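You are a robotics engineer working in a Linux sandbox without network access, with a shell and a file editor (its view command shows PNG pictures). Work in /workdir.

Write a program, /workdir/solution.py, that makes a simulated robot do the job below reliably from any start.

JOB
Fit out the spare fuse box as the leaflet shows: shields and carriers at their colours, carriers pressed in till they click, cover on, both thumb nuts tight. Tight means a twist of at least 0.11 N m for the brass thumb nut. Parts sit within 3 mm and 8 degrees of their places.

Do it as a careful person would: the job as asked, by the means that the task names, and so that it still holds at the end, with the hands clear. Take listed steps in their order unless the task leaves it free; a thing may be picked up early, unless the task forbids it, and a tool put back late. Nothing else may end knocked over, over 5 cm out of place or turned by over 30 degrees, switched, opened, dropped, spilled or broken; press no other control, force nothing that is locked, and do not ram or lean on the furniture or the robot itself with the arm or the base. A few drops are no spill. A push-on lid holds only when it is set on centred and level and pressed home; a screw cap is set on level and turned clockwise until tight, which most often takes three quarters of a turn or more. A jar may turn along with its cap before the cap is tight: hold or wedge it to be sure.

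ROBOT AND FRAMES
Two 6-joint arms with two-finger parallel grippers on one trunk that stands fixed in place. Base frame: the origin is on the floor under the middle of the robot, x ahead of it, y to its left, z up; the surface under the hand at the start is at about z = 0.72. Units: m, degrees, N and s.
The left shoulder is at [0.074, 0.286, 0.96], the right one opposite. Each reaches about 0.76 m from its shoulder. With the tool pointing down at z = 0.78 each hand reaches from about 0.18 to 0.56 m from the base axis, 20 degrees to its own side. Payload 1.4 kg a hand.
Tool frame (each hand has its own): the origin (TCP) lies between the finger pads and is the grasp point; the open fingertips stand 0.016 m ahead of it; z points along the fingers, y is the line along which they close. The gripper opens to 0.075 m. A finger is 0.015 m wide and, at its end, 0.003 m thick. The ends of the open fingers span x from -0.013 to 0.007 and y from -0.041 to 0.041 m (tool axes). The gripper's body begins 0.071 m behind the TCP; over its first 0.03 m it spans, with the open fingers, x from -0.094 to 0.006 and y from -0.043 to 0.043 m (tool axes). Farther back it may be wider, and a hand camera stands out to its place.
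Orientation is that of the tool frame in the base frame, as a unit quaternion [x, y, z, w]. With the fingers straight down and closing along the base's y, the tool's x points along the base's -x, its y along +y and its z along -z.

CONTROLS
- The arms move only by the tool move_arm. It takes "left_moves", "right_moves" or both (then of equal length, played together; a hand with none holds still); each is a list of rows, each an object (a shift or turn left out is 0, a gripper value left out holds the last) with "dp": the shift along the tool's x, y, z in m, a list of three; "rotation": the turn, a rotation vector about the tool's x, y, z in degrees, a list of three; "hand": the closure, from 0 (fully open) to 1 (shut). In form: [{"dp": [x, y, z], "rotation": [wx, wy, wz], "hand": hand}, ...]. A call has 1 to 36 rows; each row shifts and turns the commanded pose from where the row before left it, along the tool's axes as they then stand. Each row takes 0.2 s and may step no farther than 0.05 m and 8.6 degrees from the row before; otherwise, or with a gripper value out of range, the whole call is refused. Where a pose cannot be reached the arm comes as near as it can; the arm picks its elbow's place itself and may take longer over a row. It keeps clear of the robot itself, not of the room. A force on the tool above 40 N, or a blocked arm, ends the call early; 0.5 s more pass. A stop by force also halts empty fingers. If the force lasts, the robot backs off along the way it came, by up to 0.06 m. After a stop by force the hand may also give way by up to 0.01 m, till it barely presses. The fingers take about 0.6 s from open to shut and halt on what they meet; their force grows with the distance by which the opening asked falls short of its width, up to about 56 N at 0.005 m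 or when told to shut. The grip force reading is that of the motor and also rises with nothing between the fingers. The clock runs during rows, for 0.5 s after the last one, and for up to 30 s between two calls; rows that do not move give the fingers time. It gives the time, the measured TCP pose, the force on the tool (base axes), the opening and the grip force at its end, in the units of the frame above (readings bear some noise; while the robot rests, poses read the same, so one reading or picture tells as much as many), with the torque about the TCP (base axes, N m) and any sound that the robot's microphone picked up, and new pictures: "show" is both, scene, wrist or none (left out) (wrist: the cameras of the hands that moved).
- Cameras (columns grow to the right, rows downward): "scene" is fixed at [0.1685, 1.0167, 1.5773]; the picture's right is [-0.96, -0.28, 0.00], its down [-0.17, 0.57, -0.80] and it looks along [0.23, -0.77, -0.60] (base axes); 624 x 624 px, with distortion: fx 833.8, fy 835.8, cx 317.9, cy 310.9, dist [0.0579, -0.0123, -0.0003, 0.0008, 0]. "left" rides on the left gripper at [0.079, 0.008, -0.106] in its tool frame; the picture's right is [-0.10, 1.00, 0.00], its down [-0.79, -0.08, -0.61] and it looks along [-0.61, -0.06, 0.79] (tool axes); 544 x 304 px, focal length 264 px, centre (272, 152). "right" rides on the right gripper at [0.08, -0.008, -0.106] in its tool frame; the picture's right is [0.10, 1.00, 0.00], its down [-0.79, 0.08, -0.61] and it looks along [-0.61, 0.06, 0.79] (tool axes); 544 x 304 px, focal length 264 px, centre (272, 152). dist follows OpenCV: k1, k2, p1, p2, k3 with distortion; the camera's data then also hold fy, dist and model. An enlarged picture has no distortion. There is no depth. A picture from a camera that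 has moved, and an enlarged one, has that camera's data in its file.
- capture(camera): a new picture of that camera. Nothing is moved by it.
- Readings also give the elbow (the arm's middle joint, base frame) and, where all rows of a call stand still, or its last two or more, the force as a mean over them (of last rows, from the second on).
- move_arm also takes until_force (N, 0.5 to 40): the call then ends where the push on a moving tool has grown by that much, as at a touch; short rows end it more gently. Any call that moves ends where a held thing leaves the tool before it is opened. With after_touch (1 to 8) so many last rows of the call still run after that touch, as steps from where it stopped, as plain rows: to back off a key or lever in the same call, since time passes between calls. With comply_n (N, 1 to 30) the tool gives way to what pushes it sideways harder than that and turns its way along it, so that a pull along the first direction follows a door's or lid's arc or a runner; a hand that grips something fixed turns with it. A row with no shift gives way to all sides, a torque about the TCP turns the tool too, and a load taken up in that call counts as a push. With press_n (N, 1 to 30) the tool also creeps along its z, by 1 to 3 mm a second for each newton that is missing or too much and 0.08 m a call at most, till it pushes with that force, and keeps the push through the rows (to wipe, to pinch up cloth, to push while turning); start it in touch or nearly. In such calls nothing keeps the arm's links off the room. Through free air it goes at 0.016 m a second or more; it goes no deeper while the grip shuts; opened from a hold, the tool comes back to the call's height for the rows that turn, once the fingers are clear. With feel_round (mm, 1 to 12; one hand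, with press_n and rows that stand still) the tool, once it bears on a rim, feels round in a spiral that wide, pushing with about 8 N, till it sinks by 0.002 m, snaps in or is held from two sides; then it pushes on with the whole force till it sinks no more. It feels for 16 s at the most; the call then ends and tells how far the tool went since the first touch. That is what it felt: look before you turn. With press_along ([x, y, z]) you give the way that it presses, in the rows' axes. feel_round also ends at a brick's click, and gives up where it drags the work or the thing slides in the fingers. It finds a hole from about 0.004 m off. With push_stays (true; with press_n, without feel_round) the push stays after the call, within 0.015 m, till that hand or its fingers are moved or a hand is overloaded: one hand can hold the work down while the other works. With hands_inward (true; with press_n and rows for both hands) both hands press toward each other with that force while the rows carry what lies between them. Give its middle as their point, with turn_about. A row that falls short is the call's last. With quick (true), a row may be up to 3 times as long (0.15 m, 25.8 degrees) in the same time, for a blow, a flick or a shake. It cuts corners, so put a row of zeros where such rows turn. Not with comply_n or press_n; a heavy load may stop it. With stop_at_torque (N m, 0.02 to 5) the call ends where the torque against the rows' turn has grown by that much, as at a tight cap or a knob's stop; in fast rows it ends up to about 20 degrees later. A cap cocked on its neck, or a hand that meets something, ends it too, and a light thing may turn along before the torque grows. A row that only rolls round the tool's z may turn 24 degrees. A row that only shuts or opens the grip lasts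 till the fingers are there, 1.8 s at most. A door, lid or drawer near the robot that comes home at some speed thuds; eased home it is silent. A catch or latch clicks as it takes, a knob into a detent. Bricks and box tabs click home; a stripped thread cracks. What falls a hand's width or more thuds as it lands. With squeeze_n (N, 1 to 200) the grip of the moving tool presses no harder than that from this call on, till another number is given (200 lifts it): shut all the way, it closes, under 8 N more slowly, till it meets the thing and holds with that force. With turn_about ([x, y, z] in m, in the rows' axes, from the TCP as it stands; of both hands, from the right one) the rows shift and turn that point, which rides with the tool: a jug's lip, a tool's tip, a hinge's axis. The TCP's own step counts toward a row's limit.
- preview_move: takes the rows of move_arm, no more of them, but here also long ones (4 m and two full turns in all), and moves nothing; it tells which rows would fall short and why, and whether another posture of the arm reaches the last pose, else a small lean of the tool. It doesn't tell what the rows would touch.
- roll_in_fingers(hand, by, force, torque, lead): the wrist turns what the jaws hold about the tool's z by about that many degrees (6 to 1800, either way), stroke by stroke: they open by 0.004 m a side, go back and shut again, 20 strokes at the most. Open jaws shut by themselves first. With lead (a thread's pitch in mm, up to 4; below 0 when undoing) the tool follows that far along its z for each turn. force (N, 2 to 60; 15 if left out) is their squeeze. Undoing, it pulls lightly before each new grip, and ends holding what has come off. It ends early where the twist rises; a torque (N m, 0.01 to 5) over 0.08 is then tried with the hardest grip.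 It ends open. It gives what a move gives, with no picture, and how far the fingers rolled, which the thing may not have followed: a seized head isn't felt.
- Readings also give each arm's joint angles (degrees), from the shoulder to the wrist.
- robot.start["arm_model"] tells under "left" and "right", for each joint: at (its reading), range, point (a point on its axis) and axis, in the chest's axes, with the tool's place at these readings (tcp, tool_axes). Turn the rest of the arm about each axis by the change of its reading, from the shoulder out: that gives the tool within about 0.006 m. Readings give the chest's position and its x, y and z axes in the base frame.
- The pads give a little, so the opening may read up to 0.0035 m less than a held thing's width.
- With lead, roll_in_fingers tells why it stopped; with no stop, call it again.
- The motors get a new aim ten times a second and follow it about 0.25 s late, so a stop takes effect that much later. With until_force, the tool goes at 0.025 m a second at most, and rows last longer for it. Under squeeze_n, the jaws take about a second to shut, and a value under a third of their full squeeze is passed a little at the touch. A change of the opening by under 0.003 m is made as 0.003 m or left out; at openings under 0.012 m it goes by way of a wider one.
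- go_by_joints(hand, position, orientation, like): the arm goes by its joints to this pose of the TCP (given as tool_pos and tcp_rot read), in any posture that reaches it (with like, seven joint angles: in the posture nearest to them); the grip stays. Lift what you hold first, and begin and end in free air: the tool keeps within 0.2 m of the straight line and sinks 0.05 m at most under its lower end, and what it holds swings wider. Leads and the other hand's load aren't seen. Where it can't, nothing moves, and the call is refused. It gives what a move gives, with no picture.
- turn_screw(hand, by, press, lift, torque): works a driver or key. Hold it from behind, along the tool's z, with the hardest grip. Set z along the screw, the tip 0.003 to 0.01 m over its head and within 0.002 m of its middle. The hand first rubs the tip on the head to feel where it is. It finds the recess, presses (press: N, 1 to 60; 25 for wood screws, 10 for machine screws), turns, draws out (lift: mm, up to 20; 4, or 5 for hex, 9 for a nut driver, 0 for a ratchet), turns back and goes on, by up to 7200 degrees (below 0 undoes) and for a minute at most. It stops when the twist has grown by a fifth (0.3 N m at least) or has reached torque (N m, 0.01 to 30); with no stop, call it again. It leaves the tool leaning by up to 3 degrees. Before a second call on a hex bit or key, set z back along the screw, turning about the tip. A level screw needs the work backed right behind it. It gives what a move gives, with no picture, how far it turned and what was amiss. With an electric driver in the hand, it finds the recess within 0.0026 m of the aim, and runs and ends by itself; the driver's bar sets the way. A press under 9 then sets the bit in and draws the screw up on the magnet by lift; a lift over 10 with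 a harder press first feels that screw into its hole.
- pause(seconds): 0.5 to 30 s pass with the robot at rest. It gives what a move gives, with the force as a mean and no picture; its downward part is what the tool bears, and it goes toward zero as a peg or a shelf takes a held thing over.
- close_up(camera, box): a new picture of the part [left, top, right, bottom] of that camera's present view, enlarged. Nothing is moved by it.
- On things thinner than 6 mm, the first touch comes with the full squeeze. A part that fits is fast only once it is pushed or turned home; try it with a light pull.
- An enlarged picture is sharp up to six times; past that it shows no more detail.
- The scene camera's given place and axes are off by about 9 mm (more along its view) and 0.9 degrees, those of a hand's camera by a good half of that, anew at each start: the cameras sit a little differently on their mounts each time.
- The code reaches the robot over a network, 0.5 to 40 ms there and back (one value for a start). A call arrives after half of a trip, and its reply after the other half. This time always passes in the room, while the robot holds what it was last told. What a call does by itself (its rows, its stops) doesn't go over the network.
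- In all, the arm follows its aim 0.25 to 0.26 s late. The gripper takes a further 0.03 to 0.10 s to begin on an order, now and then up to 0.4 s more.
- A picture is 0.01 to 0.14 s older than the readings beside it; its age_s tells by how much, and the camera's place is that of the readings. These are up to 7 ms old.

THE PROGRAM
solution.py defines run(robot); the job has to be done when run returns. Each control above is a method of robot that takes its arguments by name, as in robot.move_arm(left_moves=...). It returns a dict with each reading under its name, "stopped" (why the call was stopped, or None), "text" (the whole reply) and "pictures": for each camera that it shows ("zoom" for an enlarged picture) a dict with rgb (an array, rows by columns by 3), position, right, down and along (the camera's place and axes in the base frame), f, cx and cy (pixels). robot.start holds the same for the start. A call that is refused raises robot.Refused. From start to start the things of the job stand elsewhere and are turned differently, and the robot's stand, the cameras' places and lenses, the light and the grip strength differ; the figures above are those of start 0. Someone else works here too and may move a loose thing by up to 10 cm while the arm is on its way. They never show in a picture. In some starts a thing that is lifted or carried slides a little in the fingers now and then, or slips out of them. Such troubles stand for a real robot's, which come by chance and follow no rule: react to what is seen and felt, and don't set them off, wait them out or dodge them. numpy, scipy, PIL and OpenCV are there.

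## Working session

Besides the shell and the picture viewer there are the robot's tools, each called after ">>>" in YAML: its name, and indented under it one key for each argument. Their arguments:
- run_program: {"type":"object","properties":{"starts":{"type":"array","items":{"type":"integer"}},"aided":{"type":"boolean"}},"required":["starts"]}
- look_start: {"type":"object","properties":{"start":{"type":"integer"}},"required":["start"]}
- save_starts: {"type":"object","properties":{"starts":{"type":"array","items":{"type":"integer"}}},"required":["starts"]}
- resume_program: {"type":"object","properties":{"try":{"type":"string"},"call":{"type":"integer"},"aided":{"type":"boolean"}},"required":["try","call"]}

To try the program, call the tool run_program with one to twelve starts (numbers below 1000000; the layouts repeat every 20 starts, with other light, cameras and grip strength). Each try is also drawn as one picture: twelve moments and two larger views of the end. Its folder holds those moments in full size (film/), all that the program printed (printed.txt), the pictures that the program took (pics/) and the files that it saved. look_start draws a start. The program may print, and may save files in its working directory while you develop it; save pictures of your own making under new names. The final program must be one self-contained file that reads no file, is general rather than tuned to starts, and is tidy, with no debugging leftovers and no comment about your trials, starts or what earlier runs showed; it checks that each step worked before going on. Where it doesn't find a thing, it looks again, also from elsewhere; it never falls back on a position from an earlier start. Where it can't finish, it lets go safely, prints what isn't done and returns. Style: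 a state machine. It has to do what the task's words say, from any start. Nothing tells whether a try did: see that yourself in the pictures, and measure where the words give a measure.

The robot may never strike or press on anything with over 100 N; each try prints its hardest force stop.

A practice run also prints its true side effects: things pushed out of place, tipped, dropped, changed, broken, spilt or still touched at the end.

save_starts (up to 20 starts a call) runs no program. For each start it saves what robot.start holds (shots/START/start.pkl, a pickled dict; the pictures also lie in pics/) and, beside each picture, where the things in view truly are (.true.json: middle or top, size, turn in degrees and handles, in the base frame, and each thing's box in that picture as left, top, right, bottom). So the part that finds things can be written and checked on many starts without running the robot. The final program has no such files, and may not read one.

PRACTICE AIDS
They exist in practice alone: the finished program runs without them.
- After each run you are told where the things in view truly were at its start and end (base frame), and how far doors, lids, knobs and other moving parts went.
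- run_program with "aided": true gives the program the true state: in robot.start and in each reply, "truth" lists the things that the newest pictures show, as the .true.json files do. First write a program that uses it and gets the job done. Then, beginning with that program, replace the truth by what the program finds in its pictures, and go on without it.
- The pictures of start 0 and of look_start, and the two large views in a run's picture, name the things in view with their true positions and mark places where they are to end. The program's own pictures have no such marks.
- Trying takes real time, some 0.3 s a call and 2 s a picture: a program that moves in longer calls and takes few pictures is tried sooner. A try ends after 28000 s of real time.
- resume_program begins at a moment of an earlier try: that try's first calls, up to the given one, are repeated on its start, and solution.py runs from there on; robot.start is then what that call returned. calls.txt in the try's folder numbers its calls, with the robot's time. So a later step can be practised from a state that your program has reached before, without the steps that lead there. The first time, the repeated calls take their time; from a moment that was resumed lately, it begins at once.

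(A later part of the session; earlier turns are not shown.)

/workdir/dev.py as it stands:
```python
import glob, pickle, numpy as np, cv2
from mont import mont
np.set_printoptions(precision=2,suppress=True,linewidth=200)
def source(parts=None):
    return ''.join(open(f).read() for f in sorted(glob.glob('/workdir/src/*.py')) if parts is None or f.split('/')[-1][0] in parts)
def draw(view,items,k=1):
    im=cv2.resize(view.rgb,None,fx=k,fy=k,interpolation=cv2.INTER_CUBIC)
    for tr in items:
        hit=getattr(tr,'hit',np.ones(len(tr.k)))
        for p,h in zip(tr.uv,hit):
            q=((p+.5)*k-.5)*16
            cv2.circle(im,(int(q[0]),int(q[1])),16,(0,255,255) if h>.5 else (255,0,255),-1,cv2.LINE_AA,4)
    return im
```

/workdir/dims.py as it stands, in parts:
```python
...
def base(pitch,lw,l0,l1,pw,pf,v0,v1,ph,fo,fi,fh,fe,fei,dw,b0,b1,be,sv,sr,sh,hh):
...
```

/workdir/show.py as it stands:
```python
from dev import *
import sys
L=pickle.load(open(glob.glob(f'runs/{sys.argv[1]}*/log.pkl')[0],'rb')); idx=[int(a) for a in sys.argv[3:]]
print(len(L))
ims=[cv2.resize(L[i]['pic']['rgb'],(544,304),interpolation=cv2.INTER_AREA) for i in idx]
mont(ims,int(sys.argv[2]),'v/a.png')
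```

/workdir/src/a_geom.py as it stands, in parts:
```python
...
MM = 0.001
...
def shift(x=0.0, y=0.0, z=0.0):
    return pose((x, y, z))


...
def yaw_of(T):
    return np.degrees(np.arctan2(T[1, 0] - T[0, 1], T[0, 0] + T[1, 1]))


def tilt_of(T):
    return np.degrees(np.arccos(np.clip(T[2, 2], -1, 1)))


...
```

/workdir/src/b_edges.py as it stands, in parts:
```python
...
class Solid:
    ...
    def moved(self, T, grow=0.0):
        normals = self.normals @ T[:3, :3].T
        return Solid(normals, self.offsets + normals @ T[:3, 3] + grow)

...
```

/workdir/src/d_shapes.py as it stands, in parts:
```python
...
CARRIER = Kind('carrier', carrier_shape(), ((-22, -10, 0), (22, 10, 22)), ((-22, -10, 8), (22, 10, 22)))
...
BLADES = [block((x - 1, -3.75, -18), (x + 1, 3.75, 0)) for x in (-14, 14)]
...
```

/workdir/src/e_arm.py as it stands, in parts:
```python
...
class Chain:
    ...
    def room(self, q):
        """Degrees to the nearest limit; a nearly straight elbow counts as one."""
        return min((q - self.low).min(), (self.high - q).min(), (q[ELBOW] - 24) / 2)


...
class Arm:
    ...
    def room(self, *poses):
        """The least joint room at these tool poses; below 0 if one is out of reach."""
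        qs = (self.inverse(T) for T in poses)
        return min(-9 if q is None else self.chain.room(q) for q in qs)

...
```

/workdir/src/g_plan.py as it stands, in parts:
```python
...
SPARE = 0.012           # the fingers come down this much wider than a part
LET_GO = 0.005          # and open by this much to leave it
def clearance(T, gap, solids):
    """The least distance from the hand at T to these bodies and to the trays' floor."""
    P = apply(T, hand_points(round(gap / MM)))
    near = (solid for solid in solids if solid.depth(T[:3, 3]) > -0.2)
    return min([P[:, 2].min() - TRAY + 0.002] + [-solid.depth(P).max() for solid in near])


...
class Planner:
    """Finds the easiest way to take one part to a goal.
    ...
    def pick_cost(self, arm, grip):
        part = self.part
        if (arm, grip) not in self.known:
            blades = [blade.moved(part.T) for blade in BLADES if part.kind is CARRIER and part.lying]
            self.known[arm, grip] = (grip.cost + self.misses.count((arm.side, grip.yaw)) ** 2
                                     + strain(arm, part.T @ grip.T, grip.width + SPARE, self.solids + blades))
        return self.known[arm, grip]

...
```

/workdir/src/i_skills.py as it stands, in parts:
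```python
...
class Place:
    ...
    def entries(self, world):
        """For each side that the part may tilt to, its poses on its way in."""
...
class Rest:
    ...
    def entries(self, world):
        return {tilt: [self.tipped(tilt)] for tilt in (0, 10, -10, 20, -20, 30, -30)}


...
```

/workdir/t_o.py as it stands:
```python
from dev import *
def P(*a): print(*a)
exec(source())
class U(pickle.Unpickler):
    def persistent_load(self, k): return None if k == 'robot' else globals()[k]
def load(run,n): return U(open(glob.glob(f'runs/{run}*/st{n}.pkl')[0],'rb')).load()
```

View /workdir/v/a.png

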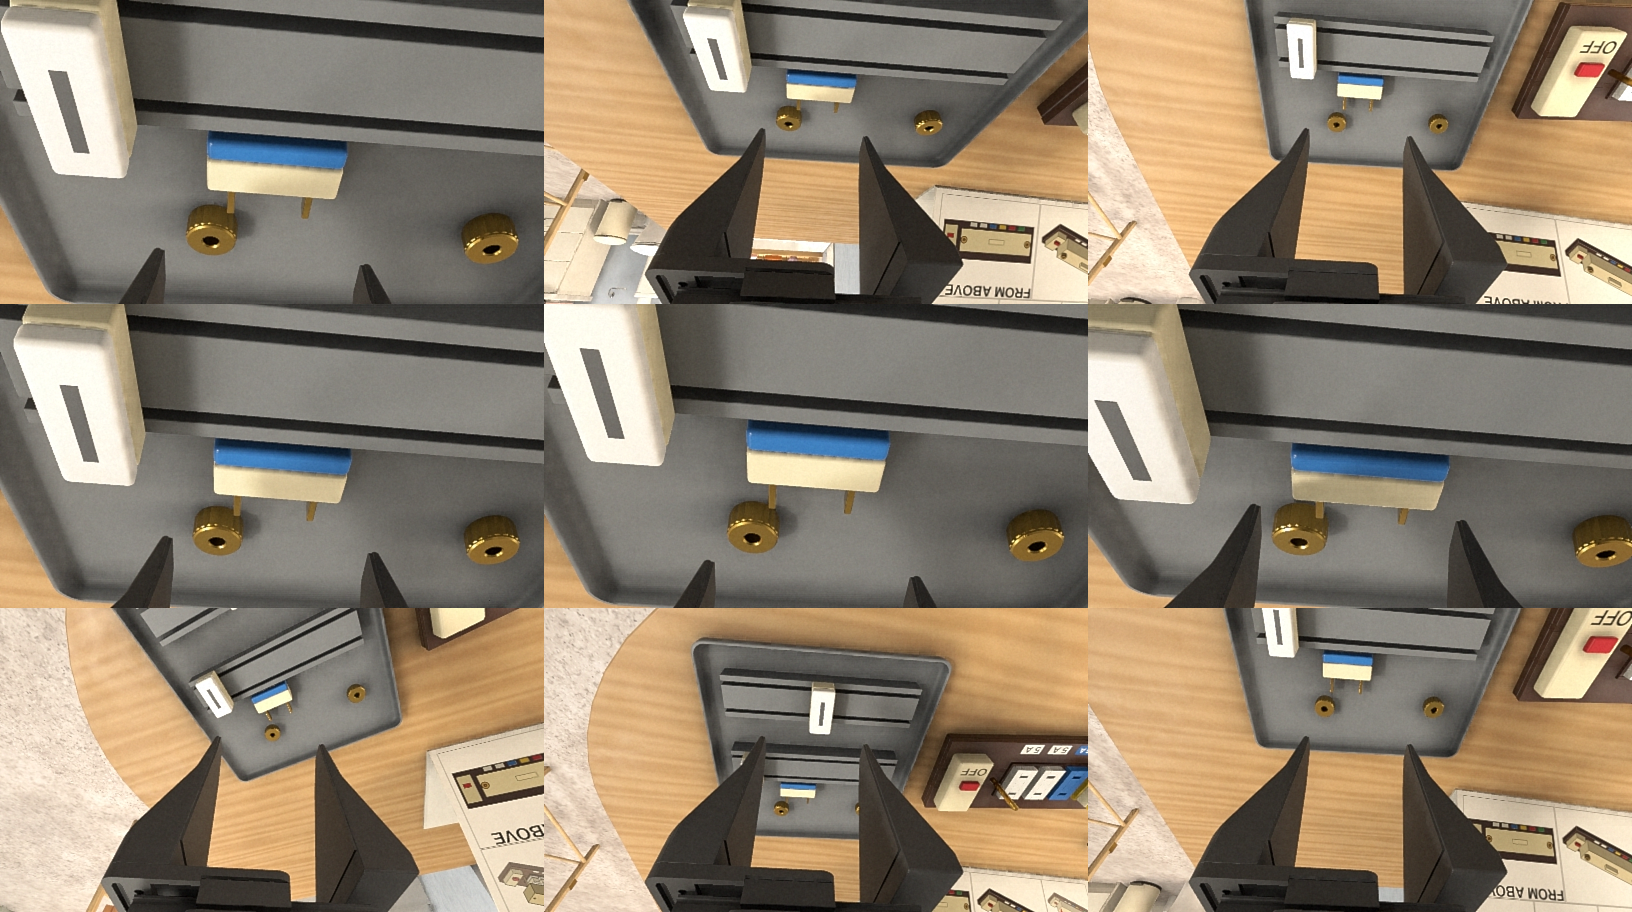

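```bash
cd /workdir && cat > t1.py <<'E'
from t_o import *
import t_o
j=load('039_start101',518)
w=j.world
print(w.base[:3,3],yaw_of(w.base))
for p in w.parts: print(p,p.T[:3,3],round(yaw_of(p.T)),round(tilt_of(p.T)),p.place)
for r in w.racks: print(r.T[:3,3],yaw_of(r.T))
part=[p for p in w.parts if str(p)=='white carrier' and not p.place][0]
solids=w.solids(part)
pl=Planner(j.arms,part,solids)
place=j.places[11]; print(place)
ent=place.entries(w)
for arm in j.arms:
  for g in sorted(pl.grips,key=lambda g:(g.yaw,g.lean)):
    if g.yaw not in (0,90,270): continue
    T=part.T@g.T
    s=f'{arm.side} {g.yaw} {g.lean}: pick room {arm.room(T):.1f} {arm.room(shift(z=.085)@T):.1f} free {clearance(T,g.width+SPARE,solids)/MM:.1f} |'
    for side in ent:
      for E in ent[side]:
        T=E@g.T
        s+=f' [{side} r {arm.room(T):.1f} {arm.room(shift(z=.085)@T):.1f} f {clearance(T,g.width+LET_GO,solids)/MM:.1f} z {T[2,2]:.2f}]'
    print(s)
E
python3 t1.py; sed -n 455,502p runs/039_start101/log.txt
```

```text
[0.48 0.15 0.74] -1.5215260348086876
yellow carrier [0.48 0.17 0.75] -2 0 yellow carrier in way 4
white carrier [0.47 0.1  0.75] -2 0 white carrier in way 2
green carrier [0.48 0.23 0.75] -2 0 green carrier in way 6
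brass nut [ 0.56 -0.23  0.72] 0 0 None
brass nut [ 0.56 -0.17  0.72] 0 1 None
red carrier [0.48 0.2  0.75] -2 0 red carrier in way 5
green shield [0.48 0.23 0.74] -2 0 green shield in way 6
red shield [0.48 0.2  0.74] -2 0 red shield in way 5
white shield [0.47 0.07 0.74] -2 0 white shield in way 1
yellow shield [0.48 0.17 0.74] -2 0 yellow shield in way 4
blue shield [0.48 0.14 0.74] -2 0 blue shield in way 3
cream cover [0.58 0.43 0.72] -1 1 None
white shield [0.47 0.1  0.74] -2 0 white shield in way 2
blue carrier [0.48 0.14 0.75] -2 0 blue carrier in way 3
white carrier [0.69 0.21 0.76] 94 18 None
[ 0.38 -0.18  0.74] -0.28906898359751915
[ 0.47 -0.18  0.74] -0.4477399835671078
white carrier in way 1
left 0 -30: pick room -9.0 -9.0 free -53.9 | [1 r -9.0 -9.0 f 1.0 z -0.85] [1 r -9.0 -9.0 f 3.1 z -0.87] [-1 r -9.0 -9.0 f -1.3 z -0.85] [-1 r -9.0 -9.0 f 3.1 z -0.87]
left 0 -20: pick room -9.0 -9.0 free -54.4 | [1 r -9.0 -9.0 f 1.4 z -0.92] [1 r -9.0 -9.0 f 2.2 z -0.94] [-1 r -9.0 -9.0 f -0.7 z -0.92] [-1 r -9.0 -9.0 f 2.2 z -0.94]
left 0 -10: pick room -9.0 -9.0 free -55.7 | [1 r -9.0 -9.0 f 1.3 z -0.96] [1 r -9.0 -9.0 f 2.2 z -0.98] [-1 r -9.0 -9.0 f -1.7 z -0.96] [-1 r -9.0 -9.0 f 2.2 z -0.98]
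left 0 0: pick room -9.0 -9.0 free -57.3 | [1 r 11.1 -0.9 f 1.5 z -0.98] [1 r -9.0 -9.0 f 2.2 z -1.00] [-1 r -9.0 -9.0 f -2.0 z -0.98] [-1 r -9.0 -9.0 f 2.2 z -1.00]
left 0 10: pick room -9.0 -9.0 free -59.3 | [1 r 23.1 17.7 f 1.5 z -0.96] [1 r 17.2 11.1 f 2.2 z -0.98] [-1 r 4.5 -9.0 f -0.9 z -0.96] [-1 r 17.2 11.1 f 2.2 z -0.98]
left 0 20: pick room -9.0 -9.0 free -61.9 | [1 r 31.6 27.2 f 1.5 z -0.92] [1 r 26.8 22.5 f 2.2 z -0.94] [-1 r 18.9 12.4 f -1.4 z -0.92] [-1 r 26.8 22.5 f 2.2 z -0.94]
left 0 28: pick room -9.0 -9.0 free -66.7 | [1 r 37.2 33.3 f 1.5 z -0.86] [1 r 32.9 29.2 f 3.2 z -0.88] [-1 r 26.3 21.4 f -1.3 z -0.86] [-1 r 32.9 29.2 f 3.2 z -0.88]
left 0 35: pick room -9.0 -9.0 free -67.5 | [1 r 41.4 37.9 f 1.6 z -0.80] [1 r 37.4 34.3 f 3.1 z -0.82] [-1 r 31.6 27.6 f -1.3 z -0.80] [-1 r 37.4 34.3 f 3.1 z -0.82]
left 90 -30: pick room -51.1 -51.1 free -39.4 | [1 r 14.2 14.2 f 3.1 z -0.74] [1 r 11.4 11.4 f 2.5 z -0.86] [-1 r 7.9 7.9 f 11.7 z -0.95] [-1 r 11.4 11.4 f 2.5 z -0.86]
left 90 -20: pick room -48.4 -48.4 free -61.2 | [1 r 12.6 12.6 f 3.4 z -0.85] [1 r 9.2 9.2 f 2.5 z -0.94] [-1 r 5.2 5.2 f 13.0 z -0.99] [-1 r 9.2 9.2 f 2.5 z -0.94]
left 90 -10: pick room -46.3 -46.3 free -85.2 | [1 r 10.5 10.5 f 4.2 z -0.93] [1 r 6.5 6.5 f 2.5 z -0.98] [-1 r 2.0 2.0 f 13.8 z -1.00] [-1 r 6.5 6.5 f 2.5 z -0.98]
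left 90 0: pick room -9.0 -9.0 free -107.2 | [1 r 7.8 7.8 f 5.4 z -0.98] [1 r 3.3 3.3 f 2.8 z -1.00] [-1 r -1.9 -6.9 f 15.3 z -0.98] [-1 r 3.3 3.3 f 2.8 z -1.00]
left 90 10: pick room -9.0 -9.0 free -105.6 | [1 r 4.7 4.7 f 6.9 z -1.00] [1 r -0.5 -0.5 f 5.3 z -0.99] [-1 r -6.6 -9.0 f 17.6 z -0.93] [-1 r -0.5 -0.5 f 5.3 z -0.99]
left 90 20: pick room -9.0 -9.0 free -106.1 | [1 r 1.0 1.0 f 7.5 z -0.99] [1 r -5.0 -9.0 f 7.8 z -0.94] [-1 r -9.0 -9.0 f 20.1 z -0.85] [-1 r -5.0 -9.0 f 7.8 z -0.94]
left 90 28: pick room -9.0 -9.0 free -111.0 | [1 r -2.4 -11.5 f 9.0 z -0.96] [1 r -9.0 -9.0 f 7.8 z -0.88] [-1 r -9.0 -9.0 f 18.9 z -0.77] [-1 r -9.0 -9.0 f 7.8 z -0.88]
left 90 35: pick room -9.0 -9.0 free -109.5 | [1 r -5.8 -9.0 f 10.5 z -0.92] [1 r -9.0 -9.0 f 7.7 z -0.82] [-1 r -9.0 -9.0 f 17.2 z -0.68] [-1 r -9.0 -9.0 f 7.7 z -0.82]
left 270 -30: pick room -9.0 -9.0 free -110.7 | [1 r -9.0 -9.0 f 9.7 z -0.95] [1 r -9.0 -9.0 f 0.1 z -0.87] [-1 r -9.0 -9.0 f 5.8 z -0.75] [-1 r -9.0 -9.0 f 0.1 z -0.87]
left 270 -20: pick room -9.0 -9.0 free -112.5 | [1 r -3.0 -9.0 f 9.8 z -0.99] [1 r -9.0 -9.0 f 3.8 z -0.94] [-1 r -9.0 -9.0 f 8.5 z -0.85] [-1 r -9.0 -9.0 f 3.8 z -0.94]
left 270 -10: pick room -9.0 -9.0 free -110.3 | [1 r 11.7 -4.3 f 10.0 z -1.00] [1 r -9.0 -9.0 f 6.5 z -0.99] [-1 r -9.0 -9.0 f 11.8 z -0.93] [-1 r -9.0 -9.0 f 6.5 z -0.99]
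left 270 0: pick room -9.0 -9.0 free -104.3 | [1 r 18.4 10.6 f 9.3 z -0.98] [1 r 9.7 -5.4 f 8.0 z -1.00] [-1 r -9.0 -9.0 f 14.6 z -0.98] [-1 r 9.7 -5.4 f 8.0 z -1.00]
left 270 10: pick room -9.0 -9.0 free -84.6 | [1 r 23.2 17.5 f 8.7 z -0.93] [1 r 17.2 11.0 f 7.9 z -0.98] [-1 r 4.3 -9.0 f 18.1 z -1.00] [-1 r 17.2 11.0 f 7.9 z -0.98]
left 270 20: pick room -9.0 -9.0 free -63.6 | [1 r 26.9 22.1 f 8.3 z -0.85] [1 r 22.4 17.4 f 7.8 z -0.94] [-1 r 14.1 2.7 f 20.5 z -0.99] [-1 r 22.4 17.4 f 7.8 z -0.94]
left 270 28: pick room 13.2 9.0 free -46.1 | [1 r 29.3 25.1 f 8.2 z -0.76] [1 r 25.7 21.4 f 7.2 z -0.88] [-1 r 19.0 12.2 f 19.0 z -0.96] [-1 r 25.7 21.4 f 7.2 z -0.88]
left 270 35: pick room 20.5 18.5 free -40.4 | [1 r 31.1 27.4 f 2.8 z -0.68] [1 r 28.1 24.2 f 5.5 z -0.82] [-1 r 22.5 16.6 f 17.8 z -0.92] [-1 r 28.1 24.2 f 5.5 z -0.82]
right 0 -30: pick room -9.0 -9.0 free -53.9 | [1 r -9.0 -9.0 f 1.0 z -0.85] [1 r -9.0 -9.0 f 3.1 z -0.87] [-1 r -9.0 -9.0 f -1.3 z -0.85] [-1 r -9.0 -9.0 f 3.1 z -0.87]
right 0 -20: pick room -9.0 -9.0 free -54.4 | [1 r -9.0 -9.0 f 1.4 z -0.92] [1 r -9.0 -9.0 f 2.2 z -0.94] [-1 r -9.0 -9.0 f -0.7 z -0.92] [-1 r -9.0 -9.0 f 2.2 z -0.94]
right 0 -10: pick room -9.0 -9.0 free -55.7 | [1 r -9.0 -9.0 f 1.3 z -0.96] [1 r -9.0 -9.0 f 2.2 z -0.98] [-1 r -9.0 -9.0 f -1.7 z -0.96] [-1 r -9.0 -9.0 f 2.2 z -0.98]
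right 0 0: pick room -9.0 -9.0 free -57.3 | [1 r -9.0 -9.0 f 1.5 z -0.98] [1 r -9.0 -9.0 f 2.2 z -1.00] [-1 r -9.0 -9.0 f -2.0 z -0.98] [-1 r -9.0 -9.0 f 2.2 z -1.00]
right 0 10: pick room -9.0 -9.0 free -59.3 | [1 r -9.0 -9.0 f 1.5 z -0.96] [1 r -9.0 -9.0 f 2.2 z -0.98] [-1 r 8.4 -9.0 f -0.9 z -0.96] [-1 r -9.0 -9.0 f 2.2 z -0.98]
right 0 20: pick room -9.0 -9.0 free -61.9 | [1 r -9.0 -9.0 f 1.5 z -0.92] [1 r 7.1 -9.0 f 2.2 z -0.94] [-1 r 19.8 13.9 f -1.4 z -0.92] [-1 r 7.1 -9.0 f 2.2 z -0.94]
right 0 28: pick room -9.0 -9.0 free -66.7 | [1 r -9.0 -9.0 f 1.5 z -0.86] [1 r 16.6 11.0 f 3.2 z -0.88] [-1 r 26.0 21.4 f -1.3 z -0.86] [-1 r 16.6 11.0 f 3.2 z -0.88]
right 0 35: pick room -9.0 -9.0 free -67.5 | [1 r 8.6 -9.0 f 1.6 z -0.80] [1 r 22.3 18.3 f 3.1 z -0.82] [-1 r 30.3 26.4 f -1.3 z -0.80] [-1 r 22.3 18.3 f 3.1 z -0.82]
right 90 -30: pick room -9.0 -9.0 free -39.4 | [1 r -9.0 -9.0 f 3.1 z -0.74] [1 r -9.0 -9.0 f 2.5 z -0.86] [-1 r -9.0 -9.0 f 11.7 z -0.95] [-1 r -9.0 -9.0 f 2.5 z -0.86]
right 90 -20: pick room -9.0 -9.0 free -61.2 | [1 r -9.0 -9.0 f 3.4 z -0.85] [1 r -9.0 -9.0 f 2.5 z -0.94] [-1 r -9.0 -9.0 f 13.0 z -0.99] [-1 r -9.0 -9.0 f 2.5 z -0.94]
right 90 -10: pick room -9.0 -9.0 free -85.2 | [1 r -9.0 -9.0 f 4.2 z -0.93] [1 r -9.0 -9.0 f 2.5 z -0.98] [-1 r -9.0 -9.0 f 13.8 z -1.00] [-1 r -9.0 -9.0 f 2.5 z -0.98]
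right 90 0: pick room -9.0 -9.0 free -107.2 | [1 r -9.0 -9.0 f 5.4 z -0.98] [1 r -9.0 -9.0 f 2.8 z -1.00] [-1 r -9.0 -9.0 f 15.3 z -0.98] [-1 r -9.0 -9.0 f 2.8 z -1.00]
right 90 10: pick room -9.0 -9.0 free -105.6 | [1 r -9.0 -9.0 f 6.9 z -1.00] [1 r -9.0 -9.0 f 5.3 z -0.99] [-1 r 8.6 -9.0 f 17.6 z -0.93] [-1 r -9.0 -9.0 f 5.3 z -0.99]
right 90 20: pick room -9.0 -9.0 free -106.1 | [1 r -9.0 -9.0 f 7.5 z -0.99] [1 r 5.1 -9.0 f 7.8 z -0.94] [-1 r 18.1 12.0 f 20.1 z -0.85] [-1 r 5.1 -9.0 f 7.8 z -0.94]
right 90 28: pick room -9.0 -9.0 free -111.0 | [1 r -9.0 -9.0 f 9.0 z -0.96] [1 r 14.5 8.1 f 7.8 z -0.88] [-1 r 23.4 18.8 f 18.9 z -0.77] [-1 r 14.5 8.1 f 7.8 z -0.88]
right 90 35: pick room -9.0 -9.0 free -109.5 | [1 r 6.3 -9.0 f 10.5 z -0.92] [1 r 19.9 15.4 f 7.7 z -0.82] [-1 r 27.1 23.6 f 17.2 z -0.68] [-1 r 19.9 15.4 f 7.7 z -0.82]
right 270 -30: pick room -9.0 -9.0 free -110.7 | [1 r -8.1 -8.1 f 9.7 z -0.95] [1 r -6.7 -6.7 f 0.1 z -0.87] [-1 r -6.9 -6.9 f 5.8 z -0.75] [-1 r -6.7 -6.7 f 0.1 z -0.87]
right 270 -20: pick room -9.0 -9.0 free -112.5 | [1 r -9.7 -9.7 f 9.8 z -0.99] [1 r -7.2 -7.2 f 3.8 z -0.94] [-1 r -6.0 -6.0 f 8.5 z -0.85] [-1 r -7.2 -7.2 f 3.8 z -0.94]
right 270 -10: pick room -9.0 -9.0 free -110.3 | [1 r -9.0 -9.0 f 10.0 z -1.00] [1 r -8.8 -8.8 f 6.5 z -0.99] [-1 r -6.4 -6.4 f 11.8 z -0.93] [-1 r -8.8 -8.8 f 6.5 z -0.99]
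right 270 0: pick room -9.0 -9.0 free -104.3 | [1 r -9.0 -9.0 f 9.3 z -0.98] [1 r -11.1 -9.0 f 8.0 z -1.00] [-1 r -7.8 -7.8 f 14.6 z -0.98] [-1 r -11.1 -9.0 f 8.0 z -1.00]
right 270 10: pick room -9.0 -9.0 free -84.6 | [1 r -9.0 -9.0 f 8.7 z -0.93] [1 r -9.0 -9.0 f 7.9 z -0.98] [-1 r -10.1 -9.0 f 18.1 z -1.00] [-1 r -9.0 -9.0 f 7.9 z -0.98]
right 270 20: pick room -9.0 -9.0 free -63.6 | [1 r -9.0 -9.0 f 8.3 z -0.85] [1 r -9.0 -9.0 f 7.8 z -0.94] [-1 r -9.0 -9.0 f 20.5 z -0.99] [-1 r -9.0 -9.0 f 7.8 z -0.94]
right 270 28: pick room -9.0 -9.0 free -46.1 | [1 r -9.0 -9.0 f 8.2 z -0.76] [1 r -9.0 -9.0 f 7.2 z -0.88] [-1 r -9.0 -9.0 f 19.0 z -0.96] [-1 r -9.0 -9.0 f 7.2 z -0.88]
right 270 35: pick room -9.0 -9.0 free -40.4 | [1 r -9.0 -9.0 f 2.8 z -0.68] [1 r -9.0 -9.0 f 5.5 z -0.82] [-1 r -9.0 -9.0 f 17.8 z -0.92] [-1 r -9.0 -9.0 f 5.5 z -0.82]
  sits blue carrier 0.82 0.85 [-0.19  0.02  0.05  0.1   0.09 -0.36] [-1.7   0.35  1.39  0.86  2.06 -0.25]
# choose 684.6
@ call 474
# search 684.6
# choose 688.1
@ call 476
== white carrier -> table left 11.8 180 35 0
# pick 688.1
   see white carrier 0.49 [ 1.41 -3.73 -0.75  1.25 -0.3  -5.23]
# choose 701.4
@ call 481
# search 701.4
   rack? white carrier 0.2818212521133062 134
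# choose 706.0
@ call 483
== white carrier -> white carrier in way 2 right 2.0 0 35 -1
# pick 706.0
   see white carrier 0.75 [ 0.33  0.08 -1.22 -0.19  0.56 -0.57]
   off [ 0.15 -0.06 51.83]
   see white carrier 0.73 [-0.18 -1.23  0.16 -0.07  0.02 -0.25]
   off [ 0.13 -0.26 19.93]
   see white carrier 0.71 [-0.29  0.32  0.58  0.03  0.07  0.12]
   off [-1.84 -0.86 -1.89]
   gap 0.019 0.02 41.6
   held 0.82 [ 0.01  0.23  0.06  0.05 -0.15  0.21] 0
# fit 729.2
   held 0.82 [-0.81 -0.05  0.4   0.06  0.96  0.  ] 0
   base 0.75 4 811 [-2.82  1.01 -2.22  0.25  0.17 -0.05]
  blade hover [-4.4   4.49 16.49] [11.08  1.07  0.03]
   held 0.81 [-1.5  -0.13  0.41 -0.1   0.42 -0.09] 0
   base 0.76 4 978 [-0.7   0.26  0.1  -0.13 -0.25 -0.09]
  blade hover [-3.39  4.48  2.75] [11.49  0.68 -0.43]
   held 0.79 [ 1.96  0.08 -0.74 -0.22 -1.17  0.06] 0
   base 0.76 2 981 [ 2.75 -2.43 -0.1   0.07  0.04 -0.32]
  blade sweep [ 0.69  1.9  -3.82] [10.48 -0.63  0.68]
   held 0.80 [-0.53 -0.   -0.05  0.04  1.15  0.  ] 0
   base 0.76 1 981 [-1.37  1.79 -0.11 -0.13  0.14  0.39]
  blade upright [-0.81  2.63 -5.01] [0.47 0.93 0.1 ]
  push 5 
  push 9 
  push 13 
  push 17 
  push 21 snap
# check 769.5
   base 0.76 3 811 [ 1.03  0.63  2.53  0.1  -0.07 -0.1 ]
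  sits white carrier 0.81 0.82 [ 1.28 -0.46 -0.01  0.03  0.21 -0.35] [-0.56 -0.65  0.95 -0.12  1.39  0.25]
# choose 769.5
@ call 518
```

```bash
cd /workdir && cat > t1.py <<'E'
from t_o import *
import t_o
L=pickle.load(open('runs/039_start101/log.pkl','rb'))
print(len(L))
for i in list(range(0,20))+list(range(len(L)-50,len(L))): print(i, L[i]['side'], L[i]['zoom'], L[i]['camera'][:3,3].round(3))
for n in (41,474,476,481,483):
    j=load('039_start101',n); print(n,[(str(p),p.T[:3,3].round(3),round(p.score,2)) for p in j.world.parts if p.kind is CARRIER and not p.place], j.world.lost_at)
E
python3 t1.py
```

```text
247
0 right True [ 0.3  -0.36  0.99]
1 right False [0.3  0.04 0.98]
2 right False [0.3  0.1  0.91]
3 right False [0.36 0.03 0.9 ]
4 right False [0.33 0.03 0.94]
5 right False [0.32 0.07 0.9 ]
6 right False [0.22 0.17 0.92]
7 right False [ 0.27 -0.2   0.98]
8 right False [ 0.41 -0.2   0.97]
9 left True [0.3  0.37 0.99]
10 left False [0.33 0.17 0.98]
11 left False [0.31 0.21 0.91]
12 left False [0.4  0.22 0.95]
13 left False [0.39 0.26 0.96]
14 left False [0.35 0.15 0.93]
15 left False [0.32 0.24 0.9 ]
16 left False [0.27 0.45 0.98]
17 left False [0.41 0.45 0.97]
18 left True [0.38 0.52 0.89]
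19 left False [0.38 0.52 0.89]
197 right True [0.33 0.1  0.83]
198 right False [0.33 0.1  0.83]
199 right True [0.33 0.09 0.83]
200 right False [0.33 0.09 0.83]
201 right True [0.34 0.09 0.83]
202 right False [0.34 0.09 0.83]
203 right True [0.33 0.08 0.83]
204 right False [0.33 0.08 0.83]
205 right True [0.33 0.1  0.82]
206 right False [0.33 0.1  0.82]
207 right False [0.34 0.1  0.86]
208 right True [0.34 0.1  0.86]
209 right True [0.34 0.1  0.86]
210 left True [0.36 0.12 0.9 ]
211 left True [0.36 0.11 0.88]
212 left True [0.36 0.11 0.85]
213 left True [0.36 0.11 0.85]
214 left False [0.34 0.12 0.97]
215 left True [0.36 0.12 0.9 ]
216 left True [0.37 0.12 0.88]
217 left True [0.37 0.12 0.86]
218 left True [0.36 0.12 0.89]
219 left True [0.36 0.12 0.9 ]
220 left False [0.36 0.12 0.9 ]
221 left True [0.36 0.12 0.88]
222 left False [0.36 0.12 0.88]
223 left True [0.36 0.12 0.87]
224 left False [0.36 0.12 0.87]
225 left True [0.36 0.15 0.86]
226 left False [0.36 0.15 0.86]
227 left False [0.36 0.14 0.89]
228 left True [0.36 0.14 0.89]
229 left False [0.34 0.12 0.97]
230 left True [0.36 0.09 0.89]
231 left False [0.36 0.09 0.89]
232 left False [0.37 0.03 0.95]
233 right True [ 0.24 -0.19  0.85]
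234 right True [ 0.24 -0.19  0.82]
235 right True [ 0.24 -0.19  0.8 ]
236 right True [ 0.24 -0.19  0.84]
237 right True [0.33 0.08 0.85]
238 right False [0.33 0.08 0.85]
239 right True [0.33 0.08 0.83]
240 right False [0.33 0.08 0.83]
241 right True [0.33 0.08 0.82]
242 right False [0.33 0.08 0.82]
243 right True [0.33 0.1  0.82]
244 right False [0.33 0.1  0.82]
245 right False [0.33 0.1  0.86]
246 right True [0.33 0.1  0.86]
41 [('yellow carrier', array([ 0.38, -0.11,  0.74]), np.float64(0.85)), ('white carrier', array([ 0.38, -0.18,  0.74]), np.float64(0.85)), ('green carrier', array([ 0.38, -0.25,  0.74]), np.float64(0.85)), ('red carrier', array([ 0.47, -0.12,  0.74]), np.float64(0.86)), ('blue carrier', array([ 0.47, -0.19,  0.74]), np.float64(0.86))] None
474 [('white carrier', array([ 0.38, -0.18,  0.74]), np.float64(0.85))] [0.48 0.1  0.84]
476 [('white carrier', array([ 0.38, -0.18,  0.74]), np.float64(0.85)), ('white carrier', array([0.47, 0.06, 0.76]), np.float64(0.66))] [0.48 0.1  0.84]
481 [('white carrier', array([ 0.38, -0.18,  0.74]), np.float64(0.85))] [0.47 0.07 0.76]
483 [('white carrier', array([ 0.38, -0.18,  0.74]), np.float64(0.85)), ('white carrier', array([0.69, 0.21, 0.76]), np.float64(0.71))] [0.47 0.07 0.76]
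```

```bash
cd /workdir && python3 show.py 039_start101 2 7 8 229 232
```

```text
247
```

View /workdir/v/a.png

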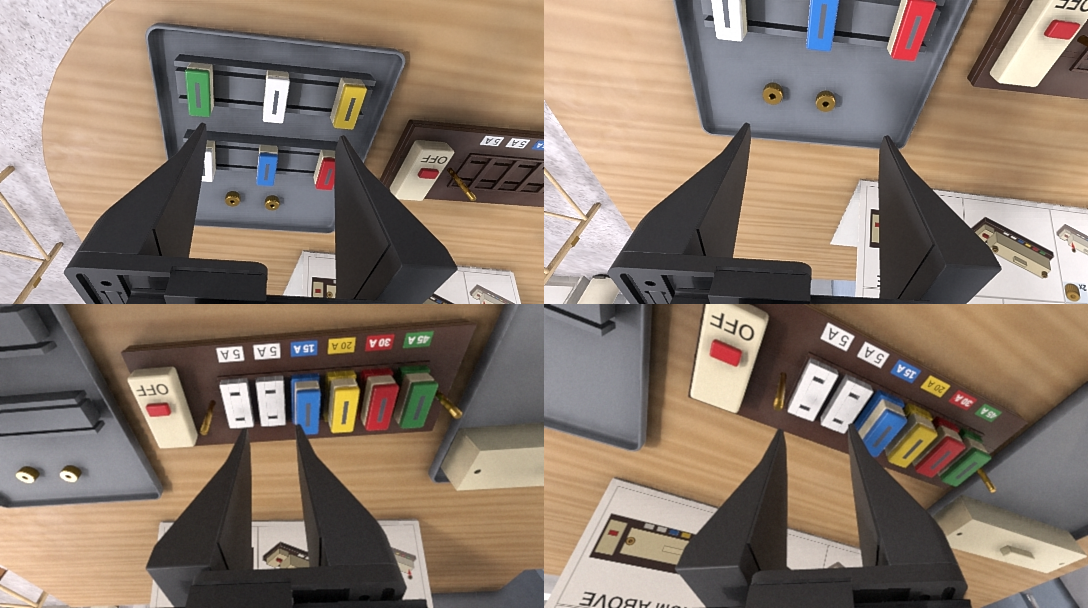

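```bash
cd /workdir && cat > t1.py <<'E'
from t_o import *
import t_o
for n in (328,335,367):
  j=load('039_start106',n)
  w=j.world
  print('base',w.base[:3,3],yaw_of(w.base))
  for p in w.parts:
    if not p.place: print(p,p.T[:3,3]*1000,round(yaw_of(p.T)),round(tilt_of(p.T)),p.score)
  for r in w.racks: print(r.T[:3,3]*1000,yaw_of(r.T))
  part=[p for p in w.parts if str(p)=='blue carrier' and not p.place][0]
  print(part.T)
  solids=w.solids(part)+[b.moved(part.T) for b in BLADES]
  pl=Planner(j.arms,part,solids)
  arm=j.right
  for g in sorted(pl.grips,key=lambda g:(g.yaw,g.lean)):
    T=part.T@g.T
    if arm.room(T)>3 and clearance(T,g.width+SPARE,solids)/MM>-6:
      print(f'{arm.side} {g.yaw} {g.lean} {g.aside}: w {g.width} room {arm.room(T):.1f} {arm.room(shift(z=.085)@T):.1f} free {clearance(T,g.width+SPARE,solids)/MM:.1f} cost {pl.pick_cost(arm,g):.1f}')
E
python3 t1.py; ls shots | head -30; python3 - <<'E'
import json,glob
f=glob.glob('/workdir/shots/6/**/*scene*.true.json',recursive=True); print(f)
d=json.load(open(f[0])); 
for t in (d if isinstance(d,list) else d.get('things',d)): print(t)
E
```

```text
base [0.46 0.05 0.74] 3.107456072532106
white carrier [ 373.29 -281.96  742.5 ] 1 1 0.8496874988965865
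brass nut [ 549.99 -319.99  719.62] 0 1 0.8385392772401414
brass nut [ 540.51 -205.42  720.35] 0 1 0.8311661617655677
white carrier [ 464.48 -350.44  739.91] 0 0 0.7709564618966017
blue carrier [ 511.22 -298.29  729.87] -90 91 0.7138163136057128
cream cover [580.52 332.29 721.85] 174 1 0.8474664533292883
[ 374.58 -284.55  739.53] 0.8248530670555985
[ 463.63 -283.05  738.95] 0.40043746026079263
[[-0.   -0.01 -1.    0.51]
 [-1.    0.01  0.   -0.3 ]
 [ 0.01  1.   -0.01  0.73]
 [ 0.    0.    0.    1.  ]]
right 0 0 0.006: w 0.022 room 26.0 23.2 free -5.7 cost inf
right 0 0 -0.006: w 0.022 room 26.4 23.7 free -5.6 cost inf
right 0 10 0.006: w 0.022 room 27.2 24.3 free -5.7 cost inf
right 0 10 -0.006: w 0.022 room 27.3 24.4 free -5.6 cost inf
right 0 20 0.006: w 0.022 room 27.3 24.7 free -5.8 cost inf
right 0 20 -0.006: w 0.022 room 25.7 24.6 free -5.6 cost inf
right 0 28 -0.006: w 0.022 room 22.0 22.0 free -5.9 cost inf
right 0 35 -0.006: w 0.022 room 18.5 18.5 free -5.9 cost inf
right 0 42 -0.006: w 0.022 room 14.3 14.3 free -5.9 cost inf
right 90 0 0: w 0.044 room 16.6 13.1 free 1.5 cost 2.4
right 90 0 0.006: w 0.044 room 14.8 10.7 free 4.6 cost 2.8
right 90 0 -0.006: w 0.044 room 18.3 14.9 free 2.6 cost 3.0
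right 90 10 0: w 0.044 room 27.4 24.6 free 1.4 cost 2.0
right 90 10 0.006: w 0.044 room 26.1 23.2 free 4.5 cost 1.9
right 90 10 -0.006: w 0.044 room 28.5 25.7 free 0.4 cost 6.1
right 90 20 0: w 0.044 room 35.7 33.3 free 1.4 cost 2.4
right 90 20 0.006: w 0.044 room 34.6 32.1 free 2.3 cost 3.2
right 90 20 -0.006: w 0.044 room 36.6 34.2 free -0.7 cost 11.4
right 90 28 0: w 0.044 room 41.3 39.3 free -2.8 cost inf
right 90 28 0.006: w 0.044 room 40.4 38.2 free 0.2 cost 7.7
right 90 28 -0.006: w 0.044 room 42.2 40.1 free -1.5 cost 15.6
right 90 35 0: w 0.044 room 45.6 44.0 free -4.8 cost inf
right 90 35 0.006: w 0.044 room 44.8 43.0 free -5.8 cost inf
right 90 35 -0.006: w 0.044 room 46.5 44.7 free -3.0 cost inf
right 90 42 -0.006: w 0.044 room 50.2 49.0 free -5.9 cost inf
right 180 -10 0.006: w 0.022 room 26.7 24.5 free -5.9 cost inf
right 180 0 0.006: w 0.022 room 27.4 24.8 free -5.5 cost inf
right 180 0 -0.006: w 0.022 room 27.5 24.8 free -5.7 cost inf
right 180 10 0.006: w 0.022 room 27.3 24.4 free -5.6 cost inf
right 180 10 -0.006: w 0.022 room 27.2 24.2 free -5.7 cost inf
right 180 20 0.006: w 0.022 room 25.0 23.4 free -5.9 cost inf
base [0.46 0.05 0.74] 3.107456072532106
white carrier [ 373.29 -281.96  742.5 ] 1 1 0.8496874988965865
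brass nut [ 547.93 -321.95  720.99] 0 1 0.8385392772401414
brass nut [ 538.64 -208.33  720.87] 0 1 0.8311661617655677
white carrier [ 463.28 -352.68  740.41] 1 0 0.8426982713030376
cream cover [580.52 332.29 721.85] 174 1 0.8474664533292883
blue carrier [ 510.22 -300.69  729.92] -89 91 0.6991351388496745
[ 374.58 -284.55  739.53] 0.8248530670555985
[ 463.63 -283.05  738.95] 0.40043746026079263
[[-0.   -0.02 -1.    0.51]
 [-1.    0.01  0.   -0.3 ]
 [ 0.01  1.   -0.02  0.73]
 [ 0.    0.    0.    1.  ]]
right 90 0 0: w 0.044 room 17.3 13.9 free 1.3 cost 2.5
right 90 0 0.006: w 0.044 room 15.5 11.7 free 4.4 cost 2.6
right 90 0 -0.006: w 0.044 room 19.0 15.6 free 1.5 cost 3.6
right 90 10 0: w 0.044 room 27.9 25.2 free 1.3 cost 2.1
right 90 10 0.006: w 0.044 room 26.6 23.7 free 4.3 cost 1.9
right 90 10 -0.006: w 0.044 room 29.0 26.3 free -0.1 cost 8.2
right 90 20 0: w 0.044 room 36.1 33.7 free 1.1 cost 2.6
right 90 20 0.006: w 0.044 room 35.0 32.6 free 2.0 cost 3.3
right 90 20 -0.006: w 0.044 room 37.0 34.6 free -1.4 cost 14.8
right 90 28 0: w 0.044 room 41.7 39.7 free -3.8 cost inf
right 90 28 0.006: w 0.044 room 40.7 38.6 free -0.7 cost 11.8
right 90 28 -0.006: w 0.044 room 42.5 40.4 free -2.4 cost inf
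right 90 35 0: w 0.044 room 46.0 44.4 free -5.7 cost inf
right 90 35 0.006: w 0.044 room 45.1 43.4 free -4.9 cost inf
right 90 35 -0.006: w 0.044 room 46.8 45.1 free -3.0 cost inf
right 90 42 0: w 0.044 room 49.7 48.6 free -5.5 cost inf
right 90 42 -0.006: w 0.044 room 50.0 49.3 free -5.0 cost inf
base [0.46 0.05 0.74] 3.107456072532106
white carrier [ 379.5  -280.39  741.9 ] 1 1 0.8496874988965865
brass nut [ 551.59 -318.34  723.06] 0 0 0.8385392772401414
brass nut [ 540.93 -207.39  719.44] 0 0 0.8363366772095935
white carrier [ 466.7  -349.93  741.98] 1 1 0.8503190038878108
cream cover [580.52 332.29 721.85] 174 1 0.8474664533292883
blue carrier [465.17  -2.66 742.85] -154 94 0.6906151066171358
[ 374.58 -284.55  739.53] 0.8248530670555985
[ 463.63 -283.05  738.95] 0.40043746026079263
[[-0.95  0.21 -0.22  0.47]
 [-0.2   0.12  0.97 -0.  ]
 [ 0.23  0.97 -0.07  0.74]
 [ 0.    0.    0.    1.  ]]
right 180 20 0: w 0.022 room 9.5 1.8 free -5.8 cost inf
right 180 20 0.006: w 0.022 room 6.5 -9.0 free -6.0 cost inf
right 180 20 -0.006: w 0.022 room 11.2 4.4 free -5.4 cost inf
right 180 28 0: w 0.022 room 20.1 16.1 free -5.9 cost inf
right 180 28 0.006: w 0.022 room 18.5 14.2 free -5.5 cost inf
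right 180 28 -0.006: w 0.022 room 21.2 17.1 free -5.4 cost inf
right 180 35 0.006: w 0.022 room 25.5 22.2 free -6.0 cost inf
right 180 35 -0.006: w 0.022 room 27.6 24.3 free -5.3 cost inf
right 180 42 0.006: w 0.022 room 31.2 28.5 free -5.4 cost inf
right 180 42 -0.006: w 0.022 room 33.1 30.3 free -5.2 cost inf
0
1
10
11
12
13
14
15
16
17
18
19
2
3
4
5
6
7
8
9
['/workdir/shots/6/pics/000_scene.true.json']
{'name': 'six-way fuse base', 'centre': [0.467, 0.015, 0.755], 'size': [0.3, 0.11, 0.07], 'yaw': -84.0, 'tilt': 0, 'foot_top_z': [0.72, 0.79], 'box': [280, 261, 381, 410]}
{'name': 'green fuse shield', 'centre': [0.478, 0.332, 0.73], 'size': [0.024, 0.048, 0.012], 'yaw': -93.0, 'tilt': 0, 'foot_top_z': [0.724, 0.736], 'box': [239, 471, 277, 500]}
{'name': 'red fuse shield', 'centre': [0.396, 0.406, 0.73], 'size': [0.024, 0.048, 0.012], 'yaw': -93.0, 'tilt': 0, 'foot_top_z': [0.724, 0.736], 'box': [274, 532, 315, 564]}
{'name': 'yellow fuse shield', 'centre': [0.474, 0.262, 0.73], 'size': [0.024, 0.048, 0.012], 'yaw': -93.0, 'tilt': 0, 'foot_top_z': [0.724, 0.736], 'box': [260, 434, 296, 460]}
{'name': 'blue fuse shield', 'centre': [0.388, 0.267, 0.73], 'size': [0.024, 0.048, 0.012], 'yaw': -93.0, 'tilt': 0, 'foot_top_z': [0.724, 0.736], 'box': [314, 452, 351, 480]}
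{'name': 'white fuse shield', 'centre': [0.482, 0.402, 0.73], 'size': [0.024, 0.048, 0.012], 'yaw': -93.0, 'tilt': 0, 'foot_top_z': [0.724, 0.736], 'box': [216, 511, 256, 542]}
{'name': 'white fuse shield', 'centre': [0.392, 0.337, 0.73], 'size': [0.024, 0.048, 0.012], 'yaw': -93.0, 'tilt': 0, 'foot_top_z': [0.724, 0.736], 'box': [295, 491, 334, 520]}
{'name': 'fuse cover', 'centre': [0.572, 0.327, 0.75], 'size': [0.234, 0.064, 0.053], 'yaw': -93.0, 'tilt': 0, 'foot_top_z': [0.724, 0.777], 'box': [132, 384, 253, 542]}
{'name': 'green fuse carrier', 'centre': [0.404, -0.362, 0.745], 'size': [0.02, 0.044, 0.04], 'yaw': -87.0, 'tilt': 0, 'foot_top_z': [0.725, 0.765], 'box': [426, 192, 438, 208]}
{'name': 'red fuse carrier', 'centre': [0.483, -0.217, 0.745], 'size': [0.02, 0.044, 0.04], 'yaw': -87.0, 'tilt': 0, 'foot_top_z': [0.725, 0.765], 'box': [353, 226, 372, 247]}
{'name': 'yellow fuse carrier', 'centre': [0.397, -0.222, 0.745], 'size': [0.02, 0.044, 0.04], 'yaw': -87.0, 'tilt': 0, 'foot_top_z': [0.725, 0.765]}
{'name': 'blue fuse carrier', 'centre': [0.532, -0.303, 0.734], 'size': [0.02, 0.044, 0.04], 'yaw': 4.0, 'tilt': 90, 'foot_top_z': [0.724, 0.744], 'box': [340, 201, 365, 224]}
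{'name': 'white fuse carrier', 'centre': [0.4, -0.292, 0.745], 'size': [0.02, 0.044, 0.04], 'yaw': -87.0, 'tilt': 0, 'foot_top_z': [0.725, 0.765]}
{'name': 'white fuse carrier', 'centre': [0.49, -0.357, 0.745], 'size': [0.02, 0.044, 0.04], 'yaw': -87.0, 'tilt': 0, 'foot_top_z': [0.725, 0.765], 'box': [370, 182, 382, 199]}
{'name': 'brass thumb nut', 'centre': [0.561, -0.208, 0.73], 'size': [0.02, 0.02, 0.012], 'yaw': -37.0, 'tilt': 0, 'foot_top_z': [0.724, 0.736], 'box': [317, 234, 328, 245]}
{'name': 'brass thumb nut', 'centre': [0.574, -0.323, 0.73], 'size': [0.02, 0.02, 0.012], 'yaw': -87.0, 'tilt': 0, 'foot_top_z': [0.724, 0.736], 'box': [330, 198, 340, 208]}
```

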